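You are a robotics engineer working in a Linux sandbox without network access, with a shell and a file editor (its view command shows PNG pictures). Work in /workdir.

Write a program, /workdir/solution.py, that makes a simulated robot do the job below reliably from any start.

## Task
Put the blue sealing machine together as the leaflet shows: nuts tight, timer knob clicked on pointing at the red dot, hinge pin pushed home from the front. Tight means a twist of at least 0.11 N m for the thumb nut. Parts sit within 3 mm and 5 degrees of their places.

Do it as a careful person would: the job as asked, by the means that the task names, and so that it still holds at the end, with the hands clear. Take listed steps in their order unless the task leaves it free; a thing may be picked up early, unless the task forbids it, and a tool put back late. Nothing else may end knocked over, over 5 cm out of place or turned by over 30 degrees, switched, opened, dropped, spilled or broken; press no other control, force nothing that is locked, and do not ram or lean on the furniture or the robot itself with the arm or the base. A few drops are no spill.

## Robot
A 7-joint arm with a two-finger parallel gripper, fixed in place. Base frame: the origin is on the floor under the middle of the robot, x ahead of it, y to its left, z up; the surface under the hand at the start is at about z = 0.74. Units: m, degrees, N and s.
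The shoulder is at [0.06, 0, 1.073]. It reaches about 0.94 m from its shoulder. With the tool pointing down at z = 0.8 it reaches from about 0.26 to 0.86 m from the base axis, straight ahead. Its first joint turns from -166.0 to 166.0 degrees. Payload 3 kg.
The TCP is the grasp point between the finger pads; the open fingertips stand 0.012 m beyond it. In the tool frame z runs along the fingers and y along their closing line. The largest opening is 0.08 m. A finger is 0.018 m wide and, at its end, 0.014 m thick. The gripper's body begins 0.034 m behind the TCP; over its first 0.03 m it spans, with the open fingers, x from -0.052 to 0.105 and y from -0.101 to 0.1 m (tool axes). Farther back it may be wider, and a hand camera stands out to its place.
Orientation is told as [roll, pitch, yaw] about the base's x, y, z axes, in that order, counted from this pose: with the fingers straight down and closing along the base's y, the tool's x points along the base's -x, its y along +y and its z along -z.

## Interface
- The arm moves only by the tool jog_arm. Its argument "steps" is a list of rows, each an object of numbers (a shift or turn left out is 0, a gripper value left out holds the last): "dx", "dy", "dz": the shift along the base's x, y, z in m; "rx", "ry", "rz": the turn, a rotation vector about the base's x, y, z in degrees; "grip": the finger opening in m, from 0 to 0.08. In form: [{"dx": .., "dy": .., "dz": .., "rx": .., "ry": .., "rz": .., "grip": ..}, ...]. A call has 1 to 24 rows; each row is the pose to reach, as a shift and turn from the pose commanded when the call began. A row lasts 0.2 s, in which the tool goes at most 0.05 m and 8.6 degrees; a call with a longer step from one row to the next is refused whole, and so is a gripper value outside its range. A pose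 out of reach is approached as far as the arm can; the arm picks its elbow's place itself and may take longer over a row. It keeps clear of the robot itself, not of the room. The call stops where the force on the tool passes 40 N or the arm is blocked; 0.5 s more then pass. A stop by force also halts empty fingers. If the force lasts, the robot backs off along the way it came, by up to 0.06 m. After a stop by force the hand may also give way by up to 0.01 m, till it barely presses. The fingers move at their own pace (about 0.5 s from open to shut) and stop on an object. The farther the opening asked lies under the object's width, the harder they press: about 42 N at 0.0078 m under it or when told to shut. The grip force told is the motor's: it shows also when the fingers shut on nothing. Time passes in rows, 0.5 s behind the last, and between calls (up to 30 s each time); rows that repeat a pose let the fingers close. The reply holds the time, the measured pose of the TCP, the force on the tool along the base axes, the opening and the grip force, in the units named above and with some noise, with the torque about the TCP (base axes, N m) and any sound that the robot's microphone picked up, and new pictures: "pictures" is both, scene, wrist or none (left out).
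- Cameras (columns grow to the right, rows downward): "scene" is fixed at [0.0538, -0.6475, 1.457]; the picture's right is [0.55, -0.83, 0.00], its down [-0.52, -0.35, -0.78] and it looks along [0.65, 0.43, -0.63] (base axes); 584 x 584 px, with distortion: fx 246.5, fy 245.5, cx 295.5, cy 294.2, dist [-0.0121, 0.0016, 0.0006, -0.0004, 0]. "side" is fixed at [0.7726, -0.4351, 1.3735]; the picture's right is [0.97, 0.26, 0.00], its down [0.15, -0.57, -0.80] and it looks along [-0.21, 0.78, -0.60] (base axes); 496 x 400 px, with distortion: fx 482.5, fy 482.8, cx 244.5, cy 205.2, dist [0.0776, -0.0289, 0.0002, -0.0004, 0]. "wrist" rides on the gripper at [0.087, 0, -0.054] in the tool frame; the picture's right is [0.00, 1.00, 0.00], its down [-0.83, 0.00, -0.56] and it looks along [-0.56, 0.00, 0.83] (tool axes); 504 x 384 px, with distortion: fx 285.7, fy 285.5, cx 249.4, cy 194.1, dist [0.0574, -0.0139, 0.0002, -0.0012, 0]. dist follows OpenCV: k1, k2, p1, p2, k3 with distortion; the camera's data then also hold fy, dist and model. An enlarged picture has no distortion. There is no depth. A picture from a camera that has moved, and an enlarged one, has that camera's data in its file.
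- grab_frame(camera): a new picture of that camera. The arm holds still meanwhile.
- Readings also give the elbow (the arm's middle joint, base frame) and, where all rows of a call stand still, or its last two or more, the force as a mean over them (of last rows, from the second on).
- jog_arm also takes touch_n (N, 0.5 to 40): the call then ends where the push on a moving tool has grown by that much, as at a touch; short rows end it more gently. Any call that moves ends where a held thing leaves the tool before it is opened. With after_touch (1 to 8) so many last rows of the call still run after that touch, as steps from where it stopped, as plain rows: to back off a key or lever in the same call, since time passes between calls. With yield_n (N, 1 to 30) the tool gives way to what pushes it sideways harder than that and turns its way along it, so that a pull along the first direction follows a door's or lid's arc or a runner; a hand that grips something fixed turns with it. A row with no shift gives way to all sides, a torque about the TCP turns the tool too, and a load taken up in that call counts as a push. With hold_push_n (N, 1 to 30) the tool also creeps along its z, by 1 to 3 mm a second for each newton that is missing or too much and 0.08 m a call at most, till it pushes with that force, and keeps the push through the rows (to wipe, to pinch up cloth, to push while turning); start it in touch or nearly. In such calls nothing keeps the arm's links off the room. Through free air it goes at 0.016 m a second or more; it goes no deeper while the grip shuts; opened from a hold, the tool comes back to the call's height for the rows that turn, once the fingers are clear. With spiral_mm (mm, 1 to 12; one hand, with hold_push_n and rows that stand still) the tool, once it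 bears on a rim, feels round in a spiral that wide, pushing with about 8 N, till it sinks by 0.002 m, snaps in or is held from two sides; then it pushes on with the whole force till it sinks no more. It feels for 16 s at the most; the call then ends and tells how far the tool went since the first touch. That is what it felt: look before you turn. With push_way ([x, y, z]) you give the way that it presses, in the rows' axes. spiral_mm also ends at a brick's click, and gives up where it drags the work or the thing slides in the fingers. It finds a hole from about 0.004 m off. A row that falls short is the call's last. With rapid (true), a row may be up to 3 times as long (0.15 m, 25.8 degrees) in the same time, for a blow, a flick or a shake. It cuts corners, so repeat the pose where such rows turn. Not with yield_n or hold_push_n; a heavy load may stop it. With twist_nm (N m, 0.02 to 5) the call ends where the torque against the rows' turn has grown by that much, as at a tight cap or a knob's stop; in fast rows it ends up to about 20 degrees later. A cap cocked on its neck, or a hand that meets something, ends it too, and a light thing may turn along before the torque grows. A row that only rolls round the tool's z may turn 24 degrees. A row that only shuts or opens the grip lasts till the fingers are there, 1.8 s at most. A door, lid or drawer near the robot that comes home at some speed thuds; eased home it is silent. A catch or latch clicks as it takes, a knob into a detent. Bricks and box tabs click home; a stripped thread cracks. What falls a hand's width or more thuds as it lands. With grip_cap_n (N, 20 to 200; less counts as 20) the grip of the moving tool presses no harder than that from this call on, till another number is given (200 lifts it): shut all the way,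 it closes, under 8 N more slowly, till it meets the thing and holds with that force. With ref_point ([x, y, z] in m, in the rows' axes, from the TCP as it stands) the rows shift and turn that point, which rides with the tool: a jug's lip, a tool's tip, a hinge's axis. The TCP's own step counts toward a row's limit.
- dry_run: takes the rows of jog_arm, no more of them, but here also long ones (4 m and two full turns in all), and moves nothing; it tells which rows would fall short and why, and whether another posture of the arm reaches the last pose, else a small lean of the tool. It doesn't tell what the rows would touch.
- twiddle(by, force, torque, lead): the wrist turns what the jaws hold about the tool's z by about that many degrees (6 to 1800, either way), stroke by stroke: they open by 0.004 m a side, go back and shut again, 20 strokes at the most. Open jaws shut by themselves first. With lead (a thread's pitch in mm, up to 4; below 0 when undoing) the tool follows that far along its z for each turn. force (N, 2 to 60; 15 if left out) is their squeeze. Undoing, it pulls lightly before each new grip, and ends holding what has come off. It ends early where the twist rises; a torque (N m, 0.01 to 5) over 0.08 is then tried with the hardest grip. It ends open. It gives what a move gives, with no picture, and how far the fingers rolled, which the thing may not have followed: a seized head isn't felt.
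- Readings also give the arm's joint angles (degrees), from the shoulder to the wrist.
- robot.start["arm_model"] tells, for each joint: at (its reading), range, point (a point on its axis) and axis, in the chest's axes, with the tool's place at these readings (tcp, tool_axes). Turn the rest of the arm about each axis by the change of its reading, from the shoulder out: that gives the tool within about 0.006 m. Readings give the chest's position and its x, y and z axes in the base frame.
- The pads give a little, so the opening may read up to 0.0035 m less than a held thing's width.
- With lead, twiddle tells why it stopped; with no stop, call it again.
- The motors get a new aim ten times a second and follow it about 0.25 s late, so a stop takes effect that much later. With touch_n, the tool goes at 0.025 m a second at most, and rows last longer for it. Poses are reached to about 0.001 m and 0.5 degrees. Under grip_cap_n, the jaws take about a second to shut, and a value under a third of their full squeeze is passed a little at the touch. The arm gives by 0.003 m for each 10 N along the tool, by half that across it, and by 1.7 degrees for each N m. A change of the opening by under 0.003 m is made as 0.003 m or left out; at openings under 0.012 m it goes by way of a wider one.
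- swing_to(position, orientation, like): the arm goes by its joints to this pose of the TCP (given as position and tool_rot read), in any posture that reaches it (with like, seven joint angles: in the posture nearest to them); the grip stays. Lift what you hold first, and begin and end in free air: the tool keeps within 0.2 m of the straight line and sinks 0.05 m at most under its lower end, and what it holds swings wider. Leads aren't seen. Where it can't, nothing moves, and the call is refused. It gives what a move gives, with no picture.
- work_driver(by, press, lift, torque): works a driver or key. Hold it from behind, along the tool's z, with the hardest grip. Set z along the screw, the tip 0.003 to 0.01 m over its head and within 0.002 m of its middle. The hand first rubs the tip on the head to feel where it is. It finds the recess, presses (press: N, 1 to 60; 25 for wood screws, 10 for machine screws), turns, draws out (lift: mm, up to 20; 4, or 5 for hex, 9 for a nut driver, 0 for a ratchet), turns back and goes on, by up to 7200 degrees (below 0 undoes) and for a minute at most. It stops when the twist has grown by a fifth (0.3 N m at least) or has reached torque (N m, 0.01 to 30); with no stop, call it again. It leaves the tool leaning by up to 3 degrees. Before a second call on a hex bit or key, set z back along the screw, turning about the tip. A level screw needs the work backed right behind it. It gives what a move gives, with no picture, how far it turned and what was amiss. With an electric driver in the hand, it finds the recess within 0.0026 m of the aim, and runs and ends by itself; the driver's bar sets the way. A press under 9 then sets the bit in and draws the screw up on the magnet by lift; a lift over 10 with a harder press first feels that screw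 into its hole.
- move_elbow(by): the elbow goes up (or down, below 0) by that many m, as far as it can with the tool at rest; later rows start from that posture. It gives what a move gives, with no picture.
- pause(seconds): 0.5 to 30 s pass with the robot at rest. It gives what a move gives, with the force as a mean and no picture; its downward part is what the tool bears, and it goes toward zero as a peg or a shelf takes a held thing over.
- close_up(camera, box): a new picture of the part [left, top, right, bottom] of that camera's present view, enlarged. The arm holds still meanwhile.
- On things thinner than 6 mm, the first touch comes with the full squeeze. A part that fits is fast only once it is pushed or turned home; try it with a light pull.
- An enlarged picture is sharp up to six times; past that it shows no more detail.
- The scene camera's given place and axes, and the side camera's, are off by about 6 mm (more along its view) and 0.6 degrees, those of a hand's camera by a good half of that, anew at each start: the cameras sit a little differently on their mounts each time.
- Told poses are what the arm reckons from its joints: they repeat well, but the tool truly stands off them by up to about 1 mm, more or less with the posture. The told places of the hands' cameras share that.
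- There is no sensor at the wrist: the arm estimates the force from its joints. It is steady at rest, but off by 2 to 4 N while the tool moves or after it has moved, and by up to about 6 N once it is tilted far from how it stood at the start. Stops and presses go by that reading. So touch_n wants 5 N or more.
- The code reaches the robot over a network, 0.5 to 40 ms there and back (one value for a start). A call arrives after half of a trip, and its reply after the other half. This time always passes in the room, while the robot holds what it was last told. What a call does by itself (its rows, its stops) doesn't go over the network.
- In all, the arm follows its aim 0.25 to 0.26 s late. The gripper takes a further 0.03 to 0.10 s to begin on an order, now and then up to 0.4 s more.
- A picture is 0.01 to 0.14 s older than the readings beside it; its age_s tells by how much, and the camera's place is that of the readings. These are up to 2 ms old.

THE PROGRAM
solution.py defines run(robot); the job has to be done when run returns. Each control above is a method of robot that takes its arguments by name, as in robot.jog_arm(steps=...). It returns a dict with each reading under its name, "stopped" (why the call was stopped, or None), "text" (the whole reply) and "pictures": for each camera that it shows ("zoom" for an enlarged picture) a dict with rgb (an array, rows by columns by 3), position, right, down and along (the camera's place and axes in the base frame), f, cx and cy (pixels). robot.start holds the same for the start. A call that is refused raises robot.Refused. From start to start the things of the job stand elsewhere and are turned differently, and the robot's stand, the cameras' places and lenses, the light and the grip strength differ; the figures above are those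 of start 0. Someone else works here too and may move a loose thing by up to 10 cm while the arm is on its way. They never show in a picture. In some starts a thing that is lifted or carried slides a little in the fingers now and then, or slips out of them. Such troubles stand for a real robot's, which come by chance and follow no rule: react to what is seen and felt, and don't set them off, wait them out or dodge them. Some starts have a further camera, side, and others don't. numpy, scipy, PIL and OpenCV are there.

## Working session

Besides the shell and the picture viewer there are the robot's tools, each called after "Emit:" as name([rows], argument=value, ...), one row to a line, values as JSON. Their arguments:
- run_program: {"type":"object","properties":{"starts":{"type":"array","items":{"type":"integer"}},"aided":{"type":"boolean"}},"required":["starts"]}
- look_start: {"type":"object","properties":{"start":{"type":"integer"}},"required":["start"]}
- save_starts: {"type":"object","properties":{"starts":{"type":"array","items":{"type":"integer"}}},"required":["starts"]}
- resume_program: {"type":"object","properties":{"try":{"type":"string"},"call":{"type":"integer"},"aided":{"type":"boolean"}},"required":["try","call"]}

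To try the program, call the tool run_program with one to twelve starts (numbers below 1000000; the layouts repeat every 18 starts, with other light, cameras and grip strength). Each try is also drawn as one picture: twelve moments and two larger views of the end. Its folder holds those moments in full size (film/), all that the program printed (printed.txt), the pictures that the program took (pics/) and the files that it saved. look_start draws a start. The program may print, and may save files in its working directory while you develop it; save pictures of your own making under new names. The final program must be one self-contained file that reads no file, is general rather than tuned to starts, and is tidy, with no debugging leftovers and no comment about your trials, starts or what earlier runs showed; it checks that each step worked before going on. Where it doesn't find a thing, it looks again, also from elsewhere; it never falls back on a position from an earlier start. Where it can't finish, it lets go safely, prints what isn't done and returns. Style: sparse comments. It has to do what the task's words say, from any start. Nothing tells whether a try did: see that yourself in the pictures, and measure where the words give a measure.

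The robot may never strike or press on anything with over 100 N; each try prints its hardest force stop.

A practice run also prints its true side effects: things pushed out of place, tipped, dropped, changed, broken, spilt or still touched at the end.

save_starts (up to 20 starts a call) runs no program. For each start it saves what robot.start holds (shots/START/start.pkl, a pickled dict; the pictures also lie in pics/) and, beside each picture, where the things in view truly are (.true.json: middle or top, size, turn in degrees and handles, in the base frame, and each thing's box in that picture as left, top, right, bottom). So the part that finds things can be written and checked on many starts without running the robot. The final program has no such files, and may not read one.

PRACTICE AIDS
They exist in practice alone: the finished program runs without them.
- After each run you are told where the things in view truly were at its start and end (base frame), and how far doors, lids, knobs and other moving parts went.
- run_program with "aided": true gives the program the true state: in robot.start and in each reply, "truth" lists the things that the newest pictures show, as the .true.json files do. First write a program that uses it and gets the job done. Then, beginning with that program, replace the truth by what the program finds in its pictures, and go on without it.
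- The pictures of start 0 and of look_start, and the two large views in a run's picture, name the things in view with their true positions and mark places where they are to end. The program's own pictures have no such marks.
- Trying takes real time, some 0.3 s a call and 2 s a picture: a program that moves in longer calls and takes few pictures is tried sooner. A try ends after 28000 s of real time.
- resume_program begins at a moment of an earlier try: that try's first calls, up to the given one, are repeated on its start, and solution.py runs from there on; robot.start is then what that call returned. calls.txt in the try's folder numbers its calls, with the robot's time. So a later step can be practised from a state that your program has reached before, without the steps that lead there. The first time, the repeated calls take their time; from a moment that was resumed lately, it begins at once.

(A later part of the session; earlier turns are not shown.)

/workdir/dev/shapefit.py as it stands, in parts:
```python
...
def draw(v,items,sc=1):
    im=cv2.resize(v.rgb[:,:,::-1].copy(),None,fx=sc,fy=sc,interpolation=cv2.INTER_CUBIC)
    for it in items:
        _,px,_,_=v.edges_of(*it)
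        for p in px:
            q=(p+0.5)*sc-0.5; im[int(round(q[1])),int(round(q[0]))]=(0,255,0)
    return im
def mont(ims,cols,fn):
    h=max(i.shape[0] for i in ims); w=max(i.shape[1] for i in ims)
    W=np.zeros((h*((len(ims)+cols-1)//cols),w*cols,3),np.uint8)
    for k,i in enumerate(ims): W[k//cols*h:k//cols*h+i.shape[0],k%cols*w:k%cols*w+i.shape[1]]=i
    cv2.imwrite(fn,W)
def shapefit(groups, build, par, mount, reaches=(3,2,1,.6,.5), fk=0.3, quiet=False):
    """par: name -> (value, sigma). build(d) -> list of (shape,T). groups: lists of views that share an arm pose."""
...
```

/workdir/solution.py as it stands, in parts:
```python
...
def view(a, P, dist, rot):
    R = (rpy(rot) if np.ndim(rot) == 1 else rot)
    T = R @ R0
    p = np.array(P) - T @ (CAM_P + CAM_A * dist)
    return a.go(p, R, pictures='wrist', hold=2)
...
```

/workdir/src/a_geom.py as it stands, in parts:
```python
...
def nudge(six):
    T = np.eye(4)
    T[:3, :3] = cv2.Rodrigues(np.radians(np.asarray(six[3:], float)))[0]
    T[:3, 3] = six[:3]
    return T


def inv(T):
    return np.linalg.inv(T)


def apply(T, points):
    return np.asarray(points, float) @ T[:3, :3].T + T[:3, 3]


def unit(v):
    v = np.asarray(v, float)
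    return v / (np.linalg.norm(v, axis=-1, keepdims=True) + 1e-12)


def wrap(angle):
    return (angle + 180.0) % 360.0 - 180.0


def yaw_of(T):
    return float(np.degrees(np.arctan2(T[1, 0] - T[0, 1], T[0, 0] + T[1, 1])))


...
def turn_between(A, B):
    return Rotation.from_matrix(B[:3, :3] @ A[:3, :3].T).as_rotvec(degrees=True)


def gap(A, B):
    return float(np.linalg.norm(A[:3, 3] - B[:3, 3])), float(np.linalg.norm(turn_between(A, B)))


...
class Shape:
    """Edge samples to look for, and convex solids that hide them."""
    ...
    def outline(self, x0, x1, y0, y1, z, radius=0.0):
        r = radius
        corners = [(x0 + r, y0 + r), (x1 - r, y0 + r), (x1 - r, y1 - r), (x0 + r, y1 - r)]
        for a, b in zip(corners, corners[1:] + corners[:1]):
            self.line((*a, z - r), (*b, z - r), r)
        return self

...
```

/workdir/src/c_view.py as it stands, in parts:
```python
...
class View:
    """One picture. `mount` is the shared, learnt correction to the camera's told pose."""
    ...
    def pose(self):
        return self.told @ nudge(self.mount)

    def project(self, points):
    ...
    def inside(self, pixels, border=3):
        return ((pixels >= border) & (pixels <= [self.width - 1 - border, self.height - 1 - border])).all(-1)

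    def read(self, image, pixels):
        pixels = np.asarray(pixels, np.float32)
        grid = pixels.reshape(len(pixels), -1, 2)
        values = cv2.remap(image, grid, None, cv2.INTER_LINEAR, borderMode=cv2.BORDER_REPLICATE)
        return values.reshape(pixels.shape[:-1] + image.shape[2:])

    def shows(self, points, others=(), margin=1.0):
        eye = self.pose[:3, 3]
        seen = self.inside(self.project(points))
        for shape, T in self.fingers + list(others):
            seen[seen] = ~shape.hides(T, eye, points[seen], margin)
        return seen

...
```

```bash
cd /workdir && cat > src/e_arm.py <<'EOF'


# ---------------------------------------------------------------- the arm

class Trouble(Exception):
    """A step did not go as planned; the caller looks again and retries."""


class Arm:
    """Moves the hand frame: origin between the pads, z up the fingers, camera on the -x side."""

    def __init__(self, robot):
        self.robot = robot
        self.mount, self.pads = np.zeros(6), np.zeros(3)
        self.heard = ""
        self.take(robot.start)
        self.resync()
        model = robot.start["arm_model"]
        joints = np.array(model["point"]) * 1000
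        self.shoulder = joints[1] + np.array(robot.start["chest position"]) * 1000
        self.stretch = np.linalg.norm(joints[3] - joints[1]) + np.linalg.norm(joints[4] - joints[3])
        to_wrist = joints[4] - np.array(model["tcp"]) * 1000
        self.wrist_up = abs(to_wrist @ model["axis"][6])
        self.wrist_aside = np.linalg.norm(np.cross(to_wrist, model["axis"][6]))

    def take(self, reply):
        roll, pitch, yaw = reply["tool_rot"]
        self.told = pose(*np.array(reply["position"]) * 1000, yaw, pitch, roll)
        self.opening = reply["grip_width"] * 1000
        self.force = np.array(reply["wrist_force"], float)
        self.heard += reply["text"]
        self.reply = reply
        return reply

    def resync(self, aim=None):
        self.aim, self.averaged = self.told.copy() if aim is None else aim, 1

    @property
    def hand(self):
        return self.told @ pose(*self.pads)

    @property
    def goal(self):
        return self.aim @ pose(*self.pads)

    def bearing(self, point):
        return float(np.degrees(np.arctan2(point[1] - self.shoulder[1], point[0] - self.shoulder[0])))

    def twist(self, T):
        """The hand's yaw from its bearing, unwrapped over the range of the last joint."""
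        return wrap(yaw_of(T) - self.bearing(T[:3, 3]) - 45) + 45

    def slack(self, T):
        """How much farther the arm could stretch at this pose."""
        back = apply(inv(T), self.shoulder) - [0, 0, self.wrist_up]
        return self.stretch - np.hypot(np.hypot(*back[:2]) - self.wrist_aside, back[2])

    def between(self, A, B, speed):
        bearings = self.bearing(A[:3, 3]), self.bearing(B[:3, 3])
        yaw = self.twist(B) - self.twist(A) + wrap(bearings[1] - bearings[0])
        leans = [turn_between(pose(yaw=yaw_of(T)), T) for T in (A, B)]
        turn = np.hypot(yaw, np.linalg.norm(leans[1] - leans[0]))
        rows = max(1, int(np.ceil(max(gap(A, B)[0] / (0.2 * speed), turn / 6.0))))
        path = []
        for s in np.arange(1, rows + 1) / rows:
            s -= 0.04 * np.sin(2 * np.pi * s)
            T = nudge([0, 0, 0, *(leans[0] + s * (leans[1] - leans[0]))]) @ pose(yaw=yaw_of(A) + s * yaw)
            T[:3, 3] = A[:3, 3] + s * (B[:3, 3] - A[:3, 3])
            path.append(T @ pose(*-self.pads))
        return path

    def path(self, targets, speed):
        return [T for A, B in zip([self.goal, *targets], targets) for T in self.between(A, B, speed)]

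    def row(self, T):
        values = np.r_[(T[:3, 3] - self.aim[:3, 3]) / 1000, turn_between(self.aim, T)]
        return dict(zip(("dx", "dy", "dz", "rx", "ry", "rz"), map(float, values)))

    def reaches(self, *targets):
        path = self.path(targets, 150)
        rows = [self.row(T) for T in path[::-(len(path) // 24 + 1)][::-1]]
        return "short by" not in self.robot.dry_run(steps=rows)["text"]

    def move(self, *targets, speed=150.0, grip=None, touch=None, free=True, dwell=0):
        """Goes through the targets at `speed` mm/s. True if a touch of `touch` N ended the move."""
        path = self.path(targets, speed)
        path += path[-1:] * dwell
        options = {} if touch is None else {"touch_n": touch}
        while path:
            leg, path = path[:24], path[24:]
            rows = [self.row(T) for T in leg]
            if grip is not None:
                rows[0]["grip"] = float(np.clip(grip / 1000, 0, 0.08))
            stopped = self.take(self.robot.jog_arm(steps=rows, **options))["stopped"]
            if stopped and touch and "as was asked" in stopped:
                places = np.array([T[:3, 3] for T in [self.aim] + leg])
                line = np.linspace(places[:-1], places[1:], 30).reshape(-1, 3)
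                nearest = np.linalg.norm(line - self.told[:3, 3], axis=1).argmin()
                self.aim = leg[nearest % len(leg)].copy()
                self.aim[:3, 3] = line[nearest]
                self.averaged = min(self.averaged, 3)
                return True
            if stopped:
                self.resync()
                raise Trouble(stopped)
            self.aim = leg[-1]
        if free:
            # The commanded pose is never told: keep the record of it on the mean of the readings.
            self.averaged = 1 if gap(self.aim, self.told)[0] > 2.5 else min(self.averaged + 1, 8)
            shift = (self.told[:3, 3] - self.aim[:3, 3]) / self.averaged
            self.aim = displaced(self.aim, [*shift, *turn_between(self.aim, self.told) / self.averaged])
        return False

    def grip(self, opening):
        self.take(self.robot.jog_arm(steps=[{"grip": float(np.clip(opening / 1000, 0, 0.08))}]))
        if self.reply["stopped"]:
            self.resync()

    def look(self):
        picture = self.robot.grab_frame(camera="wrist")["pictures"]["wrist"]
        return View(picture, self.mount, self.hand, self.opening)

    def zoom(self, view, point, size):
        """An enlarged picture, `size` mm wide, round a point of the present view."""
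        frame = np.array([view.width, view.height])
        half = view.focal[0] * size / 2 / max(apply(inv(view.pose), point)[2], 20)
        half = np.clip(half / view.width, 1 / 12, 0.45) * frame
        middle = np.clip(view.project(point), half, frame - half)
        box = [int(round(v)) for v in np.r_[middle - half, middle + half]]
        picture = self.robot.close_up(camera="wrist", box=box)["pictures"]["zoom"]
        return View(picture, self.mount, view.hand, self.opening)
EOF
python3 - <<'EOF'
s=open('/workdir/src/a_geom.py').read()
s=s.replace('''def inv(T):''','''def displaced(T, six):
    """T shifted along, and turned in place about, the outer frame's axes."""
    moved = nudge(six) @ T
    moved[:3, 3] = T[:3, 3] + six[:3]
    return moved


def inv(T):''')
open('/workdir/src/a_geom.py','w').write(s)
EOF
cat src/a_geom.py src/c_view.py src/e_arm.py > solution.py; cat >> solution.py <<'EOF'
import pickle, time
def run(robot):
    t0=time.time()
    a = Arm(robot); log = []; things = {}
    rng = np.random.default_rng(int(robot.start['pictures']['wrist']['rgb'].sum()))
    def note(r):
        for t in r['truth']: things[(t['name'], *t['centre'])] = t
    note(robot.start)
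    def snap(tag):
        r = robot.grab_frame(camera='wrist'); note(r)
        log.append(dict(tag=tag, pic=r['pictures']['wrist'], hand=a.hand, opening=a.opening, truth=r['truth']))
    log.append(dict(tag='scene', pic=robot.start['pictures']['scene'], hand=None, opening=None, truth=robot.start['truth']))
    get = lambda n: [np.array(t['centre']) * 1000 for t in things.values() if t['name'] == n]
    b = a.bearing(get('sealer base')[0])
    for d in (-25, 0, 25):
        a.move(pose(60, 0, 1080, b + d) @ pose(540, pitch=10), dwell=1); snap('survey')
    def hover(P, h, yaw, tag):
        T = pose(P[0], P[1], 740 + h, yaw) @ pose(87 - 0.64 * (h + 54))
        while a.slack(T) < 15 or np.hypot(T[0, 3] - 60, T[1, 3]) > 720: T = displaced(T, [*(-5 * unit(T[:2, 3] - [60, 0])), 0, 0, 0, 0])
        a.move(T, dwell=1); snap(tag)
    P = get('wire cover')[0]; hover(P, 170, a.bearing(P), 'rest'); hover(P, 170, a.bearing(P) - 45, 'rest')
    P = get('pressing arm')[0]; hover(P, 220, a.bearing(P), 'arm')
    P = get('sealer base')[0]; hover(P, 220, a.bearing(P), 'base')
    for P in get('thumb nut')[1:4:2]: hover(P, 150, a.bearing(P) + rng.uniform(-40, 90), 'nut')
    P = get('timer knob')[0]; hover(P, 150, a.bearing(P), 'knob')
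    P = get('hinge pin')[0]; hover(P, 150, a.bearing(P), 'pin')
    if rng.random() < 2:
        for yaw in (0, 90):
            a.move(pose(520, 150, 900, yaw), grip=30, dwell=2)
            v = View(robot.start['pictures']['side']); u = v.project(apply(a.hand, [0, 0, 70]))
            if v.inside(u, 60):
                u = np.clip(u, [110, 88], [386, 312])
                r = robot.close_up(camera='side', box=[int(u[0] - 110), int(u[1] - 88), int(u[0] + 110), int(u[1] + 88)])
                log.append(dict(tag='hand', pic=r['pictures']['zoom'], hand=a.hand, opening=a.opening, truth=[]))
    pickle.dump(dict(log=log, things=list(things.values())), open('log.pkl', 'wb'))
    print(time.time()-t0)
EOF
```

```text
(no output)
```

Emit:
run_program(starts=[7,19,20,23,27,28,29,31,32,34], aided=true)

```text
start 7: the program ran to its end; ended at 33 s after 26 calls; force stops 0; side effects: none; picture: runs/007_start7/film.png
truly, at the start (base frame, m): sealer base middle [0.782, 0.079, 0.788], turned -89.0 degrees; insulating bar middle [0.679, 0.445, 0.754], turned 0.0 degrees; heating wire middle [0.679, 0.354, 0.753], turned 0.0 degrees; wire cover middle [0.679, 0.399, 0.756], turned 0.0 degrees; clamp plate middle [0.679, 0.488, 0.753], turned 0.0 degrees; clamp plate middle [0.679, 0.313, 0.753], turned 0.0 degrees; pressing arm middle [0.603, 0.085, 0.755], turned -69.0 degrees; hinge pin middle [0.579, -0.148, 0.767], turned -113.0 degrees; thumb nut middle [0.674, -0.11, 0.747], turned 99.0 degrees; thumb nut middle [0.719, -0.212, 0.747], turned 93.0 degrees; thumb nut middle [0.722, -0.104, 0.747], turned -110.0 degrees; thumb nut middle [0.667, -0.149, 0.747], turned 136.0 degrees; timer knob middle [0.828, -0.133, 0.748], turned 178.0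 degrees; pin block middle [0.579, -0.149, 0.761], turned -113.0 degrees; tartlet insert middle [0.575, -0.316, 0.751], turned -91.0 degrees; short divider middle [0.65, -0.316, 0.759], turned -90.0 degrees
truly, at the end (base frame, m): sealer base middle [0.782, 0.079, 0.788], turned -89.0 degrees; insulating bar middle [0.679, 0.445, 0.754], turned 0.0 degrees; heating wire middle [0.679, 0.354, 0.753], turned 0.0 degrees; wire cover middle [0.679, 0.399, 0.756], turned 0.0 degrees; clamp plate middle [0.679, 0.488, 0.753], turned 0.0 degrees; clamp plate middle [0.679, 0.313, 0.753], turned 0.0 degrees; pressing arm middle [0.603, 0.085, 0.755], turned -69.0 degrees; hinge pin middle [0.579, -0.148, 0.767], turned -113.0 degrees; thumb nut middle [0.674, -0.11, 0.747], turned 99.0 degrees; thumb nut middle [0.719, -0.212, 0.747], turned 93.0 degrees; thumb nut middle [0.722, -0.104, 0.747], turned -110.0 degrees; thumb nut middle [0.667, -0.149, 0.747], turned 136.0 degrees; timer knob middle [0.828, -0.133, 0.748], turned 178.0 degrees; parts rest middle [0.679, 0.4, 0.746], turned -90.0 degrees; pin block middle [0.579, -0.149, 0.761], turned -113.0 degrees; sealer leaflet middle [0.968, 0.136, 0.873], turned -89.0 degrees
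34.52408838272095

start 19: the program ran to its end; ended at 34 s after 26 calls; force stops 0; side effects: none; picture: runs/007_start19/film.png
truly, at the start (base frame, m): sealer base middle [0.793, 0.1, 0.788], turned -88.0 degrees; insulating bar middle [0.72, 0.46, 0.754], turned -7.0 degrees; heating wire middle [0.71, 0.369, 0.753], turned -7.0 degrees; wire cover middle [0.715, 0.414, 0.756], turned -7.0 degrees; clamp plate middle [0.726, 0.503, 0.753], turned -7.0 degrees; clamp plate middle [0.705, 0.329, 0.753], turned -7.0 degrees; pressing arm middle [0.57, 0.099, 0.755], turned -131.0 degrees; hinge pin middle [0.582, -0.143, 0.767], turned -75.0 degrees; thumb nut middle [0.599, -0.064, 0.747], turned -91.0 degrees; thumb nut middle [0.646, -0.158, 0.747], turned 78.0 degrees; thumb nut middle [0.654, -0.099, 0.747], turned 115.0 degrees; thumb nut middle [0.71, -0.068, 0.747], turned 89.0 degrees; timer knob middle [0.784, -0.103, 0.748], turned -63.0 degrees; pin block middle [0.583, -0.143, 0.761], turned -75.0 degrees
truly, at the end (base frame, m): sealer base middle [0.793, 0.1, 0.788], turned -88.0 degrees; insulating bar middle [0.72, 0.46, 0.754], turned -7.0 degrees; heating wire middle [0.71, 0.369, 0.753], turned -7.0 degrees; wire cover middle [0.715, 0.414, 0.756], turned -7.0 degrees; clamp plate middle [0.726, 0.503, 0.753], turned -7.0 degrees; clamp plate middle [0.705, 0.329, 0.753], turned -7.0 degrees; pressing arm middle [0.57, 0.099, 0.755], turned -131.0 degrees; hinge pin middle [0.582, -0.143, 0.767], turned -75.0 degrees; thumb nut middle [0.599, -0.064, 0.747], turned -91.0 degrees; thumb nut middle [0.646, -0.158, 0.747], turned 78.0 degrees; thumb nut middle [0.654, -0.099, 0.747], turned 115.0 degrees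; thumb nut middle [0.71, -0.068, 0.747], turned 89.0 degrees; timer knob middle [0.784, -0.103, 0.748], turned -63.0 degrees; pin block middle [0.583, -0.143, 0.761], turned -75.0 degrees; parts rest middle [0.715, 0.415, 0.746], turned -97.0 degrees
37.18709206581116

start 20: the program ran to its end; ended at 33 s after 24 calls; force stops 0; side effects: none; picture: runs/007_start20/film.png
truly, at the start (base frame, m): sealer base middle [0.446, 0.659, 0.788], turned -48.0 degrees; insulating bar middle [0.132, 0.749, 0.754], turned 48.0 degrees; heating wire middle [0.2, 0.688, 0.753], turned 48.0 degrees; wire cover middle [0.167, 0.718, 0.756], turned 48.0 degrees; clamp plate middle [0.101, 0.778, 0.753], turned 48.0 degrees; clamp plate middle [0.23, 0.661, 0.753], turned 48.0 degrees; pressing arm middle [0.295, 0.504, 0.755], turned -165.0 degrees; hinge pin middle [0.508, 0.438, 0.767], turned -66.0 degrees; thumb nut middle [0.425, 0.448, 0.747], turned 140.0 degrees; thumb nut middle [0.571, 0.372, 0.747], turned 155.0 degrees; thumb nut middle [0.667, 0.583, 0.747], turned 104.0 degrees; thumb nut middle [0.621, 0.597, 0.747], turned -119.0 degrees; timer knob middle [0.67, 0.511, 0.748], turned 34.0 degrees
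truly, at the end (base frame, m): sealer base middle [0.446, 0.659, 0.788], turned -48.0 degrees; insulating bar middle [0.132, 0.749, 0.754], turned 48.0 degrees; heating wire middle [0.2, 0.688, 0.753], turned 48.0 degrees; wire cover middle [0.167, 0.718, 0.756], turned 48.0 degrees; clamp plate middle [0.101, 0.778, 0.753], turned 48.0 degrees; clamp plate middle [0.23, 0.661, 0.753], turned 48.0 degrees; pressing arm middle [0.295, 0.504, 0.755], turned -165.0 degrees; hinge pin middle [0.508, 0.438, 0.767], turned -66.0 degrees; thumb nut middle [0.425, 0.448, 0.747], turned 140.0 degrees; thumb nut middle [0.571, 0.372, 0.747], turned 155.0 degrees; thumb nut middle [0.667, 0.583, 0.747], turned 104.0 degrees; thumb nut middle [0.621, 0.597, 0.747], turned -119.0 degrees; timer knob middle [0.67, 0.511, 0.748], turned 34.0 degrees; tartlet insert middle [0.63, 0.254, 0.751], turned -46.0 degrees; short divider middle [0.683, 0.307, 0.759], turned -45.0 degrees; short divider middle [0.711, 0.335, 0.759], turned -45.0 degrees
34.763779640197754

start 23: the program ran to its end; ended at 31 s after 26 calls; force stops 0; side effects: none; picture: runs/007_start23/film.png
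truly, at the start (base frame, m): sealer base middle [0.743, 0.34, 0.788], turned -90.0 degrees; insulating bar middle [0.561, 0.641, 0.754], turned -10.0 degrees; heating wire middle [0.545, 0.552, 0.753], turned -10.0 degrees; wire cover middle [0.553, 0.596, 0.756], turned -10.0 degrees; clamp plate middle [0.568, 0.684, 0.753], turned -10.0 degrees; clamp plate middle [0.538, 0.511, 0.753], turned -10.0 degrees; pressing arm middle [0.523, 0.291, 0.755], turned 143.0 degrees; hinge pin middle [0.53, 0.13, 0.767], turned -102.0 degrees; thumb nut middle [0.61, 0.142, 0.747], turned 164.0 degrees; thumb nut middle [0.591, 0.06, 0.747], turned 100.0 degrees; thumb nut middle [0.804, 0.147, 0.747], turned 110.0 degrees; thumb nut middle [0.653, 0.07, 0.747], turned 84.0 degrees; timer knob middle [0.727, 0.139, 0.748], turned -65.0 degrees; short divider middle [0.6, -0.066, 0.759], turned -90.0 degrees; tartlet insert middle [0.525, -0.066, 0.751], turned -91.0 degrees; short divider middle [0.64, -0.066, 0.759], turned -90.0 degrees
truly, at the end (base frame, m): sealer base middle [0.743, 0.34, 0.788], turned -90.0 degrees; insulating bar middle [0.561, 0.641, 0.754], turned -10.0 degrees; heating wire middle [0.545, 0.552, 0.753], turned -10.0 degrees; wire cover middle [0.553, 0.596, 0.756], turned -10.0 degrees; clamp plate middle [0.568, 0.684, 0.753], turned -10.0 degrees; clamp plate middle [0.538, 0.511, 0.753], turned -10.0 degrees; pressing arm middle [0.523, 0.291, 0.755], turned 143.0 degrees; hinge pin middle [0.53, 0.13, 0.767], turned -102.0 degrees; thumb nut middle [0.61, 0.142, 0.747], turned 164.0 degrees; thumb nut middle [0.591, 0.06, 0.747], turned 100.0 degrees; thumb nut middle [0.804, 0.147, 0.747], turned 110.0 degrees; thumb nut middle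 [0.653, 0.07, 0.747], turned 84.0 degrees; timer knob middle [0.727, 0.139, 0.748], turned -65.0 degrees; pin block middle [0.53, 0.129, 0.761], turned -102.0 degrees; tartlet insert middle [0.525, -0.066, 0.751], turned -91.0 degrees; short divider middle [0.6, -0.066, 0.759], turned -90.0 degrees
35.71091556549072

start 27: the program ran to its end; ended at 34 s after 26 calls; force stops 0; side effects: none; picture: runs/007_start27/film.png
truly, at the start (base frame, m): sealer base middle [0.698, 0.146, 0.788], turned -76.0 degrees; insulating bar middle [0.623, 0.508, 0.754], turned -16.0 degrees; heating wire middle [0.597, 0.421, 0.753], turned -16.0 degrees; wire cover middle [0.61, 0.464, 0.756], turned -16.0 degrees; clamp plate middle [0.635, 0.55, 0.753], turned -16.0 degrees; clamp plate middle [0.586, 0.382, 0.753], turned -16.0 degrees; pressing arm middle [0.538, 0.13, 0.755], turned -93.0 degrees; hinge pin middle [0.461, -0.023, 0.767], turned -109.0 degrees; thumb nut middle [0.595, -0.027, 0.747], turned 80.0 degrees; thumb nut middle [0.596, -0.089, 0.747], turned -95.0 degrees; thumb nut middle [0.802, 0.032, 0.747], turned 90.0 degrees; thumb nut middle [0.632, -0.085, 0.747], turned 83.0 degrees; timer knob middle [0.779, -0.129, 0.748], turned 132.0 degrees; tartlet insert middle [0.525, -0.266, 0.751], turned -91.0 degrees; short divider middle [0.6, -0.266, 0.759], turned -90.0 degrees; pin block middle [0.461, -0.023, 0.761], turned -109.0 degrees
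truly, at the end (base frame, m): sealer base middle [0.698, 0.146, 0.788], turned -76.0 degrees; insulating bar middle [0.623, 0.508, 0.754], turned -16.0 degrees; heating wire middle [0.597, 0.421, 0.753], turned -16.0 degrees; wire cover middle [0.61, 0.464, 0.756], turned -16.0 degrees; clamp plate middle [0.635, 0.55, 0.753], turned -16.0 degrees; clamp plate middle [0.586, 0.382, 0.753], turned -16.0 degrees; pressing arm middle [0.538, 0.13, 0.755], turned -93.0 degrees; hinge pin middle [0.461, -0.023, 0.767], turned -109.0 degrees; thumb nut middle [0.595, -0.027, 0.747], turned 80.0 degrees; thumb nut middle [0.596, -0.089, 0.747], turned -95.0 degrees; thumb nut middle [0.802, 0.032, 0.747], turned 90.0 degrees; thumb nut middle [0.632, -0.085, 0.747], turned 83.0 degrees; timer knob middle [0.779, -0.129, 0.748], turned 132.0 degrees; pin block middle [0.461, -0.023, 0.761], turned -109.0 degrees; parts rest middle [0.61, 0.465, 0.746], turned -106.0 degrees; sealer leaflet middle [0.923, 0.169, 0.873], turned -90.0 degrees
38.463314056396484

start 28: the program ran to its end; ended at 35 s after 26 calls; force stops 0; side effects: none; picture: runs/007_start28/film.png
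truly, at the start (base frame, m): sealer base middle [0.794, 0.184, 0.788], turned -97.0 degrees; insulating bar middle [0.642, 0.549, 0.754], turned 5.0 degrees; heating wire middle [0.65, 0.458, 0.753], turned 5.0 degrees; wire cover middle [0.646, 0.503, 0.756], turned 5.0 degrees; clamp plate middle [0.638, 0.592, 0.753], turned 5.0 degrees; clamp plate middle [0.654, 0.418, 0.753], turned 5.0 degrees; pressing arm middle [0.531, 0.234, 0.755], turned -138.0 degrees; hinge pin middle [0.495, 0.053, 0.767], turned -57.0 degrees; thumb nut middle [0.698, 0.11, 0.747], turned 67.0 degrees; thumb nut middle [0.62, -0.066, 0.747], turned 64.0 degrees; thumb nut middle [0.704, 0.063, 0.747], turned 94.0 degrees; thumb nut middle [0.608, -0.011, 0.747], turned 76.0 degrees; timer knob middle [0.79, -0.028, 0.748], turned -17.0 degrees; tartlet insert middle [0.575, -0.216, 0.751], turned -91.0 degrees; short divider middle [0.65, -0.216, 0.759], turned -90.0 degrees; short divider middle [0.69, -0.216, 0.759], turned -90.0 degrees
truly, at the end (base frame, m): sealer base middle [0.794, 0.184, 0.788], turned -97.0 degrees; insulating bar middle [0.642, 0.549, 0.754], turned 5.0 degrees; heating wire middle [0.65, 0.458, 0.753], turned 5.0 degrees; wire cover middle [0.646, 0.503, 0.756], turned 5.0 degrees; clamp plate middle [0.638, 0.592, 0.753], turned 5.0 degrees; clamp plate middle [0.654, 0.418, 0.753], turned 5.0 degrees; pressing arm middle [0.531, 0.234, 0.755], turned -138.0 degrees; hinge pin middle [0.495, 0.053, 0.767], turned -57.0 degrees; thumb nut middle [0.698, 0.11, 0.747], turned 67.0 degrees; thumb nut middle [0.62, -0.066, 0.747], turned 64.0 degrees; thumb nut middle [0.704, 0.063, 0.747], turned 94.0 degrees; thumb nut middle [0.608, -0.011,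 0.747], turned 76.0 degrees; timer knob middle [0.79, -0.028, 0.748], turned -17.0 degrees; pin block middle [0.495, 0.053, 0.761], turned -57.0 degrees; tartlet insert middle [0.575, -0.216, 0.751], turned -91.0 degrees; parts rest middle [0.646, 0.504, 0.746], turned -85.0 degrees
38.10386037826538

start 29: the program ran to its end; ended at 34 s after 26 calls; force stops 0; side effects: none; picture: runs/007_start29/film.png
truly, at the start (base frame, m): sealer base middle [0.798, -0.021, 0.788], turned -91.0 degrees; insulating bar middle [0.782, 0.363, 0.754], turned -7.0 degrees; heating wire middle [0.771, 0.273, 0.753], turned -7.0 degrees; wire cover middle [0.776, 0.318, 0.756], turned -7.0 degrees; clamp plate middle [0.787, 0.406, 0.753], turned -7.0 degrees; clamp plate middle [0.766, 0.232, 0.753], turned -7.0 degrees; pressing arm middle [0.624, -0.034, 0.755], turned -92.0 degrees; hinge pin middle [0.504, -0.139, 0.767], turned -83.0 degrees; thumb nut middle [0.678, -0.176, 0.747], turned 74.0 degrees; thumb nut middle [0.66, -0.274, 0.747], turned 88.0 degrees; thumb nut middle [0.836, -0.201, 0.747], turned 78.0 degrees; thumb nut middle [0.711, -0.304, 0.747], turned 125.0 degrees; timer knob middle [0.73, -0.246, 0.748], turned 150.0 degrees; pin block middle [0.504, -0.14, 0.761], turned -83.0 degrees
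truly, at the end (base frame, m): sealer base middle [0.798, -0.021, 0.788], turned -91.0 degrees; insulating bar middle [0.782, 0.363, 0.754], turned -7.0 degrees; heating wire middle [0.771, 0.273, 0.753], turned -7.0 degrees; wire cover middle [0.776, 0.318, 0.756], turned -7.0 degrees; clamp plate middle [0.787, 0.406, 0.753], turned -7.0 degrees; clamp plate middle [0.766, 0.232, 0.753], turned -7.0 degrees; pressing arm middle [0.624, -0.034, 0.755], turned -92.0 degrees; hinge pin middle [0.504, -0.139, 0.767], turned -83.0 degrees; thumb nut middle [0.678, -0.176, 0.747], turned 74.0 degrees; thumb nut middle [0.66, -0.274, 0.747], turned 88.0 degrees; thumb nut middle [0.836, -0.201, 0.747], turned 78.0 degrees; thumb nut middle [0.711, -0.304, 0.747], turned 125.0 degrees; timer knob middle [0.73, -0.246, 0.748], turned 150.0 degrees; pin block middle [0.504, -0.14, 0.761], turned -83.0 degrees; parts rest middle [0.777, 0.319, 0.746], turned -97.0 degrees
35.00518608093262

start 31: the program ran to its end; ended at 35 s after 26 calls; force stops 0; side effects: none; picture: runs/007_start31/film.png
truly, at the start (base frame, m): sealer base middle [0.711, 0.101, 0.788], turned 80.0 degrees; insulating bar middle [0.672, 0.457, 0.754], turned 7.0 degrees; heating wire middle [0.683, 0.366, 0.753], turned 7.0 degrees; wire cover middle [0.677, 0.411, 0.756], turned 7.0 degrees; clamp plate middle [0.666, 0.499, 0.753], turned 7.0 degrees; clamp plate middle [0.688, 0.326, 0.753], turned 7.0 degrees; pressing arm middle [0.567, 0.075, 0.755], turned 95.0 degrees; hinge pin middle [0.542, -0.139, 0.767], turned -113.0 degrees; thumb nut middle [0.687, -0.093, 0.747], turned 98.0 degrees; thumb nut middle [0.799, -0.179, 0.747], turned 98.0 degrees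; thumb nut middle [0.739, -0.096, 0.747], turned 60.0 degrees; thumb nut middle [0.711, -0.208, 0.747], turned 120.0 degrees; timer knob middle [0.83, -0.134, 0.748], turned -11.0 degrees; parts rest middle [0.677, 0.412, 0.746], turned -83.0 degrees
truly, at the end (base frame, m): sealer base middle [0.711, 0.101, 0.788], turned 80.0 degrees; insulating bar middle [0.672, 0.457, 0.754], turned 7.0 degrees; heating wire middle [0.683, 0.366, 0.753], turned 7.0 degrees; wire cover middle [0.677, 0.411, 0.756], turned 7.0 degrees; clamp plate middle [0.666, 0.499, 0.753], turned 7.0 degrees; clamp plate middle [0.688, 0.326, 0.753], turned 7.0 degrees; pressing arm middle [0.567, 0.075, 0.755], turned 95.0 degrees; hinge pin middle [0.542, -0.139, 0.767], turned -113.0 degrees; thumb nut middle [0.687, -0.093, 0.747], turned 98.0 degrees; thumb nut middle [0.799, -0.179, 0.747], turned 98.0 degrees; thumb nut middle [0.739, -0.096, 0.747], turned 60.0 degrees; thumb nut middle [0.711, -0.208, 0.747], turned 120.0 degrees; timer knob middle [0.83, -0.134, 0.748], turned -11.0 degrees; pin block middle [0.542, -0.139, 0.761], turned -113.0 degrees; parts rest middle [0.677, 0.412, 0.746], turned -83.0 degrees; sealer leaflet middle [0.944, 0.134, 0.873], turned -92.0 degrees
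36.54663896560669

start 32: the program ran to its end; ended at 35 s after 26 calls; force stops 0; side effects: none; picture: runs/007_start32/film.png
truly, at the start (base frame, m): sealer base middle [0.778, 0.097, 0.788], turned -102.0 degrees; insulating bar middle [0.756, 0.436, 0.754], turned -1.0 degrees; heating wire middle [0.754, 0.345, 0.753], turned -1.0 degrees; wire cover middle [0.755, 0.39, 0.756], turned -1.0 degrees; clamp plate middle [0.757, 0.479, 0.753], turned -1.0 degrees; clamp plate middle [0.753, 0.304, 0.753], turned -1.0 degrees; pressing arm middle [0.603, 0.093, 0.755], turned -66.0 degrees; hinge pin middle [0.68, -0.217, 0.767], turned -88.0 degrees; thumb nut middle [0.625, -0.098, 0.747], turned 63.0 degrees; thumb nut middle [0.572, -0.129, 0.747], turned 108.0 degrees; thumb nut middle [0.682, -0.144, 0.747], turned 105.0 degrees; thumb nut middle [0.724, -0.114, 0.747], turned 126.0 degrees; timer knob middle [0.813, -0.094, 0.748], turned -65.0 degrees
truly, at the end (base frame, m): sealer base middle [0.778, 0.097, 0.788], turned -102.0 degrees; insulating bar middle [0.756, 0.436, 0.754], turned -1.0 degrees; heating wire middle [0.754, 0.345, 0.753], turned -1.0 degrees; wire cover middle [0.755, 0.39, 0.756], turned -1.0 degrees; clamp plate middle [0.757, 0.479, 0.753], turned -1.0 degrees; clamp plate middle [0.753, 0.304, 0.753], turned -1.0 degrees; pressing arm middle [0.603, 0.093, 0.755], turned -66.0 degrees; hinge pin middle [0.68, -0.217, 0.767], turned -88.0 degrees; thumb nut middle [0.625, -0.098, 0.747], turned 63.0 degrees; thumb nut middle [0.572, -0.129, 0.747], turned 108.0 degrees; thumb nut middle [0.682, -0.144, 0.747], turned 105.0 degrees; thumb nut middle [0.724, -0.114, 0.747], turned 126.0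 degrees; timer knob middle [0.813, -0.094, 0.748], turned -65.0 degrees; parts rest middle [0.755, 0.391, 0.746], turned -91.0 degrees; pin block middle [0.68, -0.218, 0.761], turned -88.0 degrees; sealer leaflet middle [0.968, 0.092, 0.873], turned -90.0 degrees
38.50842523574829

start 34: the program ran to its end; ended at 29 s after 26 calls; force stops 0; side effects: none; picture: runs/007_start34/film.png
truly, at the start (base frame, m): sealer base middle [0.744, 0.343, 0.788], turned 92.0 degrees; insulating bar middle [0.566, 0.663, 0.754], turned 2.0 degrees; heating wire middle [0.569, 0.572, 0.753], turned 2.0 degrees; wire cover middle [0.567, 0.617, 0.756], turned 2.0 degrees; clamp plate middle [0.565, 0.706, 0.753], turned 2.0 degrees; clamp plate middle [0.57, 0.532, 0.753], turned 2.0 degrees; pressing arm middle [0.519, 0.348, 0.755], turned -145.0 degrees; hinge pin middle [0.517, 0.188, 0.767], turned -114.0 degrees; thumb nut middle [0.649, 0.206, 0.747], turned 94.0 degrees; thumb nut middle [0.616, 0.108, 0.747], turned 84.0 degrees; thumb nut middle [0.627, 0.159, 0.747], turned 88.0 degrees; thumb nut middle [0.574, 0.115, 0.747], turned 43.0 degrees; timer knob middle [0.716, 0.086, 0.748], turned -82.0 degrees; short divider middle [0.6, -0.066, 0.759], turned -90.0 degrees; tartlet insert middle [0.525, -0.066, 0.751], turned -91.0 degrees; short divider middle [0.64, -0.066, 0.759], turned -90.0 degrees
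truly, at the end (base frame, m): sealer base middle [0.744, 0.343, 0.788], turned 92.0 degrees; insulating bar middle [0.566, 0.663, 0.754], turned 2.0 degrees; heating wire middle [0.569, 0.572, 0.753], turned 2.0 degrees; wire cover middle [0.567, 0.617, 0.756], turned 2.0 degrees; clamp plate middle [0.565, 0.706, 0.753], turned 2.0 degrees; clamp plate middle [0.57, 0.532, 0.753], turned 2.0 degrees; pressing arm middle [0.519, 0.348, 0.755], turned -145.0 degrees; hinge pin middle [0.517, 0.188, 0.767], turned -114.0 degrees; thumb nut middle [0.649, 0.206, 0.747], turned 94.0 degrees; thumb nut middle [0.616, 0.108, 0.747], turned 84.0 degrees; thumb nut middle [0.627, 0.159, 0.747], turned 88.0 degrees; thumb nut middle [0.574, 0.115, 0.747], turned 43.0 degrees; timer knob middle [0.716, 0.086, 0.748], turned -82.0 degrees; pin block middle [0.517, 0.187, 0.761], turned -114.0 degrees; tartlet insert middle [0.525, -0.066, 0.751], turned -91.0 degrees; short divider middle [0.6, -0.066, 0.759], turned -90.0 degrees
33.43736672401428
```

```bash
cd /workdir && cat > dev/handm.py <<'EOF'
exec(open('/workdir/dev/shapefit.py').read())
ims=[]
s=Shape(4).box(-32,32,-101,101,37,100,True).outline(-32,32,-101,101,37).box(-105,-72,-15,15,36,72,True).outline(-105,-72,-15,15,36).box(30,52,-22,22,50,100,True).outline(30,52,-22,22,50)
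s.solids=[]
for st in (7,29,34):
    for e in pickle.load(open(f'runs/007_start{st}/log.pkl','rb'))['log']:
        if e['tag']=='hand':
            v=View(e['pic']); ims.append(draw(v,[(s,e['hand'])]))
mont(ims,3,'pics/m.png')
EOF
python3 dev/handm.py
```

```text
(no output)
```

View /workdir/pics/m.png

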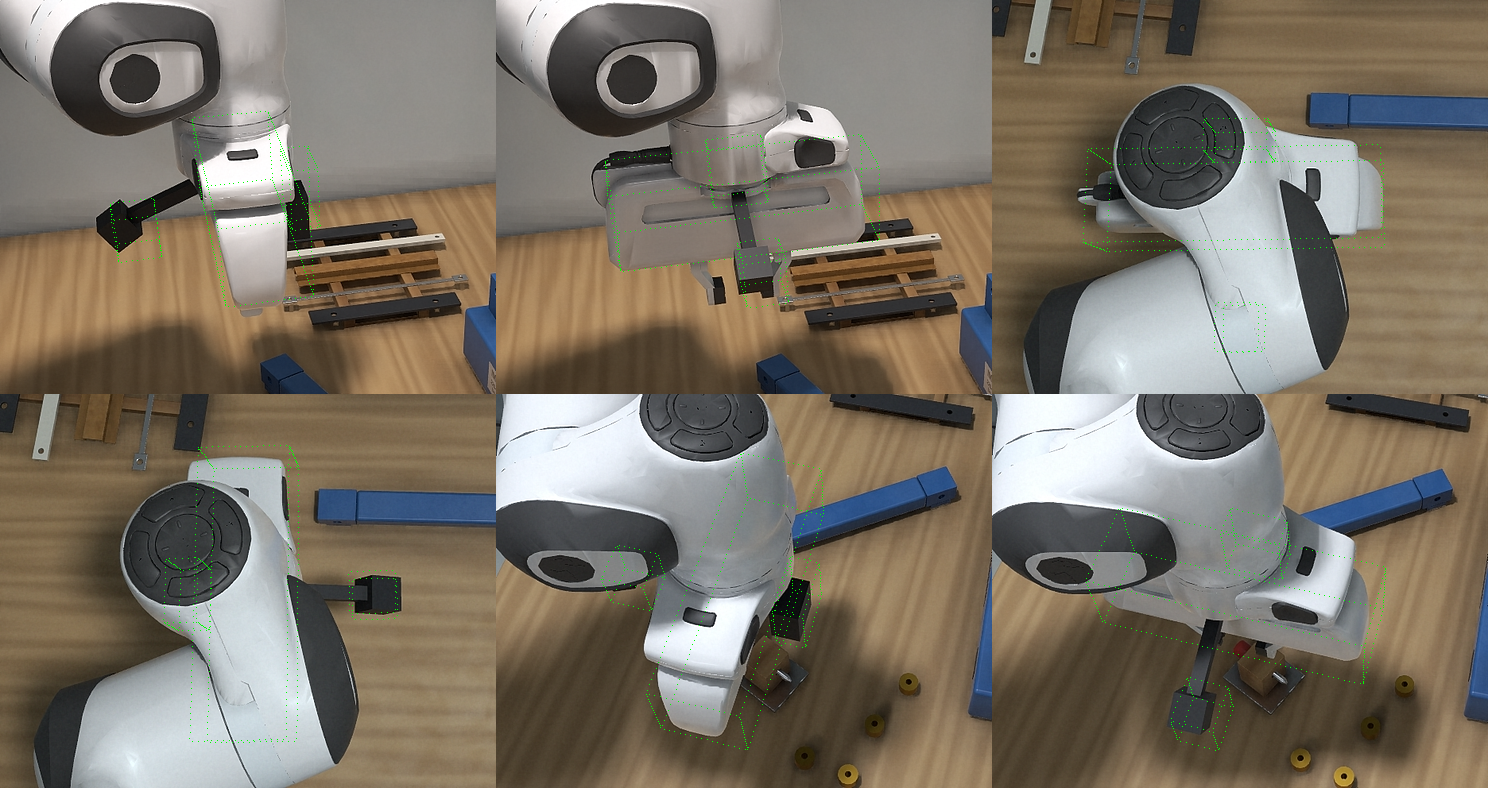

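```bash
cd /workdir && cat > dev/colstat.py <<'EOF'
exec(open('/workdir/dev/shapefit.py').read())
import glob, collections
P={'insulating bar':[(x,0,2.5) for x in (-70,0,70)],'heating wire':[(-90,0,1),(90,0,1),(0,0,0)],'wire cover':[(x,0,4.5) for x in (-60,0,60)],'clamp plate':[(x,0,1.5) for x in (-70,0,70)],
 'pressing arm':[(x,0,15) for x in (-135,-60,0,60)],'grip':[(125,0,15)],'thumb nut':[(5.5,0,7.5),(-5.5,0,7.5),(0,5.5,7.5),(0,-5.5,7.5),(0,0,-3)],'timer knob':[(4,0,8),(0,0,-2)],'sealer base':[(-95,0,10),(138,15,10),(-80,30,10)],'bed':[(0,0,10),(60,0,10)],'hinge pin':[(0,-23,0)],'sealer leaflet':[(200,0,0),(-203,0,0)]}
S=collections.defaultdict(list); ims=[]
for f in sorted(glob.glob('runs/007*/log.pkl')):
    L=pickle.load(open(f,'rb')); ref=None
    for e in L['log']:
        if e['tag'] in('hand','scene'): continue
        v=View(e['pic'],None,e['hand'],e['opening'])
        lg=np.log(cv2.GaussianBlur(v.rgb.astype(np.float32),(0,0),.7)+4); F=np.dstack([lg[...,0]-lg[...,1],lg[...,1]-lg[...,2],lg[...,1]])
        wood=(F[...,0]>.1)&(F[...,1]>.2); med=np.median(F[wood],0); med[2]=np.percentile(F[wood][:,2],75)
        S['med'].append(med); S['wood']+=list((F[wood]-med)[::500])
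        if e['tag']=='survey': continue
        for t in e['truth']:
            for n in [t['name']]+{'pressing arm':['grip'],'sealer base':['bed']}.get(t['name'],[]):
                if n not in P: continue
                Q=apply(pose(*np.array(t['centre'])*1000,t['yaw']),P[n]); Q=Q[v.shows(Q)&(np.linalg.norm(Q-v.pose[:3,3],axis=1)<400)]
                if len(Q): S[n]+=list(v.read(F,v.project(Q))-med)
    if f[-10:-8] in ('19','23','27','31'): ims+=[L['log'][k]['pic']['rgb'][:,:,::-1] for k in (2,4,10)]
for n,a in S.items():
    a=np.array(a); print(f'{n:15s}',len(a),*[np.round(np.percentile(a[:,k],[2,15,50,85,98]),2) for k in range(3)])
mont(ims,3,'pics/m.png')
EOF
python3 dev/colstat.py
```

```text
med             110 [0.12 0.17 0.22 0.24 0.24] [0.27 0.29 0.34 0.36 0.37] [4.67 4.77 4.87 4.99 5.08]
wood            28282 [-0.04 -0.02  0.    0.02  0.12] [-0.1  -0.03  0.    0.03  0.2 ] [-1.53 -0.86 -0.18  0.04  0.14]
insulating bar  60 [-0.22 -0.22 -0.2  -0.19 -0.16] [-0.27 -0.26 -0.25 -0.25 -0.24] [-0.47 -0.38 -0.28  0.31  0.42]
heating wire    63 [-0.24 -0.21 -0.18 -0.03  0.02] [-0.33 -0.32 -0.28 -0.07  0.  ] [-1.07 -0.51 -0.15  0.05  0.46]
wire cover      60 [0.04 0.06 0.08 0.12 0.13] [0.11 0.13 0.16 0.2  0.22] [-1.09 -1.02 -0.87 -0.33 -0.25]
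clamp plate     134 [-0.27 -0.25 -0.22 -0.2  -0.19] [-0.38 -0.37 -0.35 -0.33 -0.31] [-1.72 -1.57 -0.98 -0.79 -0.58]
pressing arm    85 [-0.83 -0.75 -0.7  -0.62 -0.42] [-0.8  -0.78 -0.75 -0.72 -0.59] [-1.24 -1.11 -0.46 -0.27 -0.  ]
grip            24 [-0.28 -0.25 -0.22 -0.2  -0.18] [-0.38 -0.37 -0.35 -0.33 -0.33] [-1.97 -1.77 -1.47 -0.77 -0.65]
thumb nut       785 [-0.04  0.02  0.06  0.26  0.32] [-0.01  0.45  0.75  1.16  1.55] [-2.09 -1.24 -0.63 -0.38 -0.09]
sealer base     64 [-0.74 -0.7  -0.63 -0.57 -0.48] [-0.77 -0.76 -0.72 -0.68 -0.63] [-1.32 -1.08 -0.5  -0.24 -0.17]
bed             34 [-0.27 -0.26 -0.22 -0.21 -0.18] [-0.39 -0.37 -0.34 -0.32 -0.29] [-1.72 -1.66 -1.59 -0.95 -0.79]
timer knob      78 [-0.3  -0.21 -0.11  0.01  0.09] [-0.37 -0.33 -0.22 -0.08  0.08] [-2.59 -2.09 -1.56 -1.1  -0.33]
hinge pin       27 [0.32 0.64 0.83 0.95 1.  ] [-0.28 -0.23 -0.16  0.01  0.03] [-2.04 -1.85 -1.38 -0.99 -0.58]
```

View /workdir/pics/m.png

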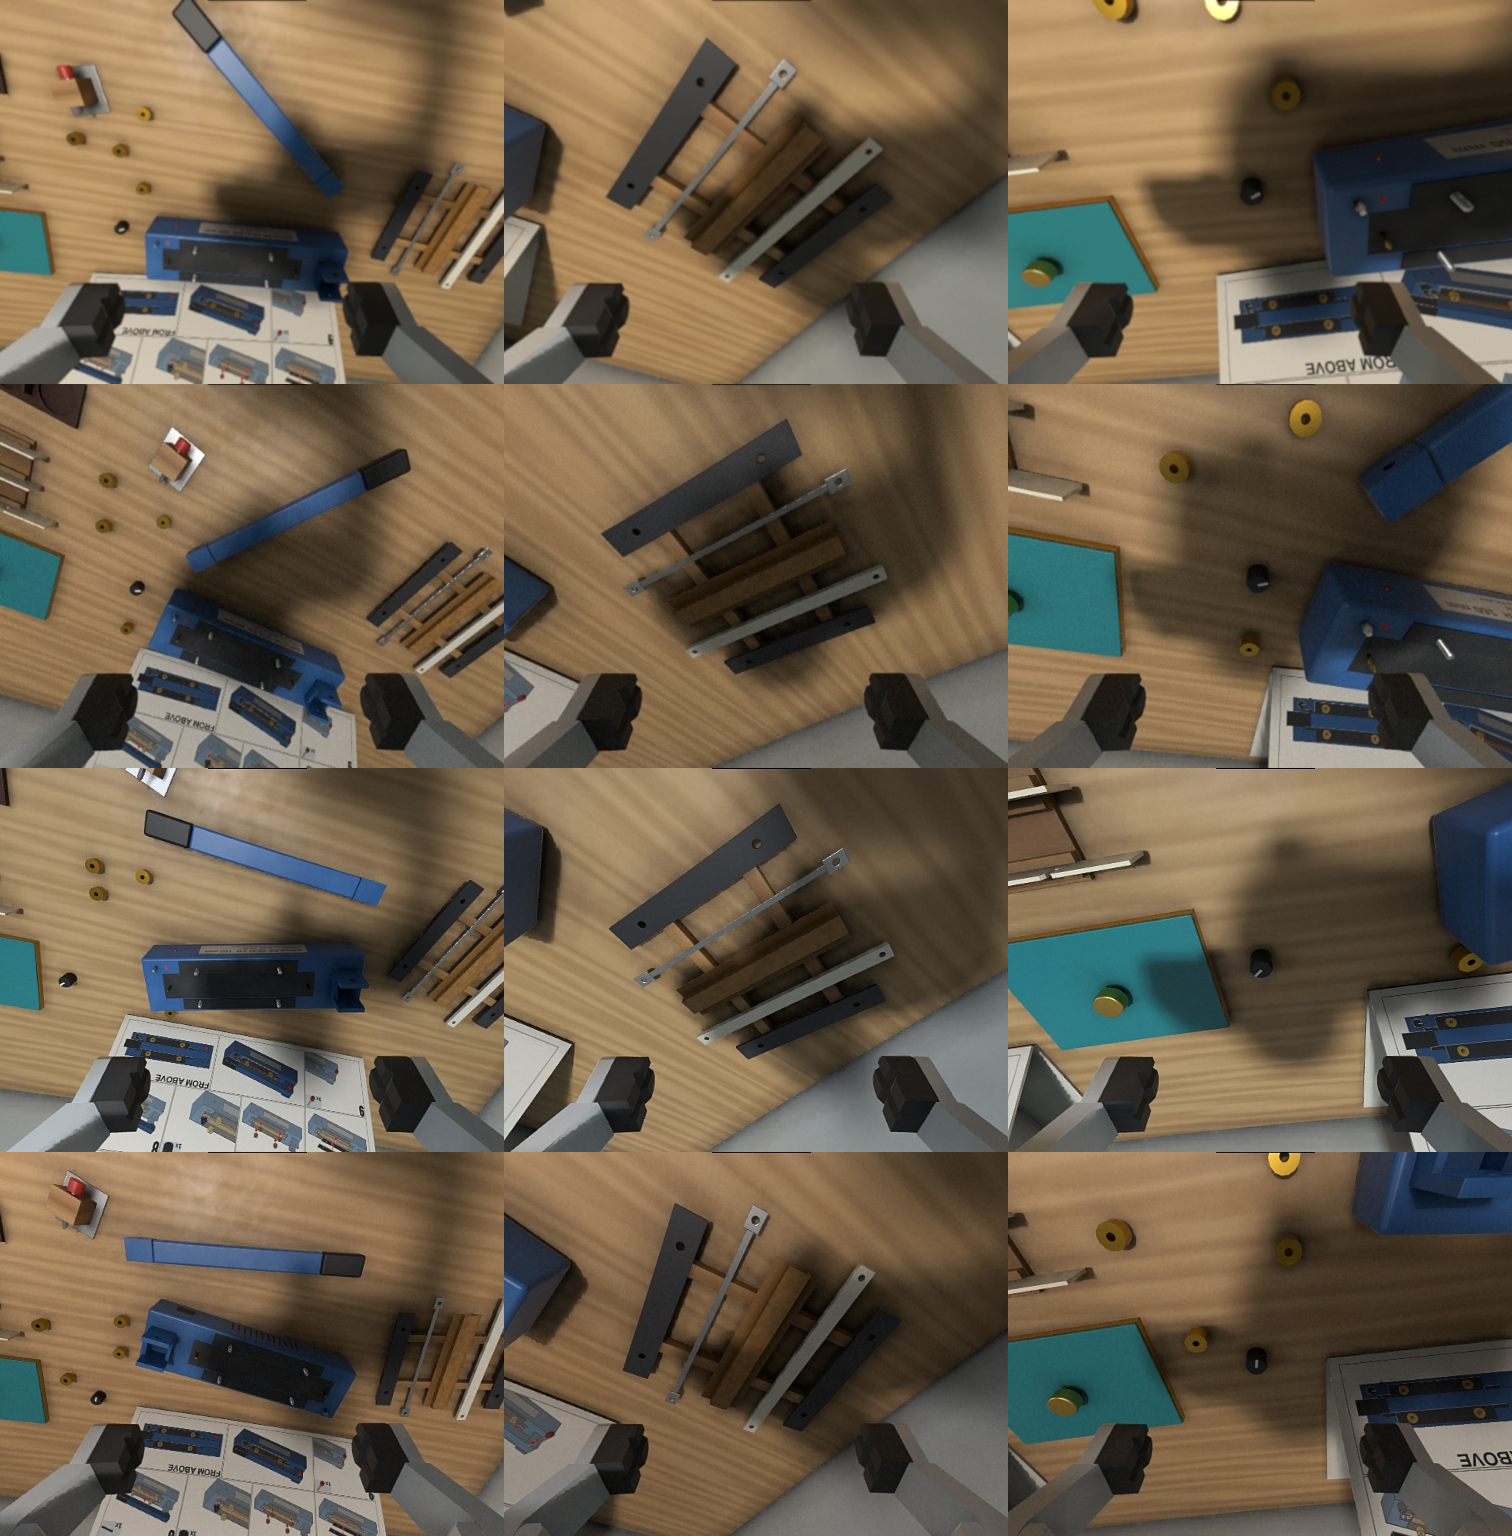

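```bash
cd /workdir && cat > dev/leaf.py <<'EOF'
exec(open('/workdir/dev/shapefit.py').read())
import json
p=json.load(open('runs/002_start4/pics/001_wrist.json')); p['rgb']=cv2.imread('runs/002_start4/pics/001_wrist.png')[:,:,::-1]; v=View(p)
L=inv(pose(926,219,740,-85))
def onz(u,w,z):
    n=cv2.undistortPoints(np.array([[[u,w]]],float),np.array([[v.focal[0],0,v.centre[0]],[0,v.focal[1],v.centre[1]],[0,0,1]]),v.dist)[0,0]
    d=v.pose[:3,:3]@np.r_[n,1]; e=v.pose[:3,3]; return apply(L,e+d*(z-e[2])/d[2]).round(1)
print(onz(181,72,743),onz(492,48,743),onz(190,278,1005),onz(503,277,1005))
EOF
python3 dev/leaf.py
```

```text
[208.1 -95.2   3. ] [-216.7  -89.9    3. ] [205.6  47.9 265. ] [-219.1   69.5  265. ]
```

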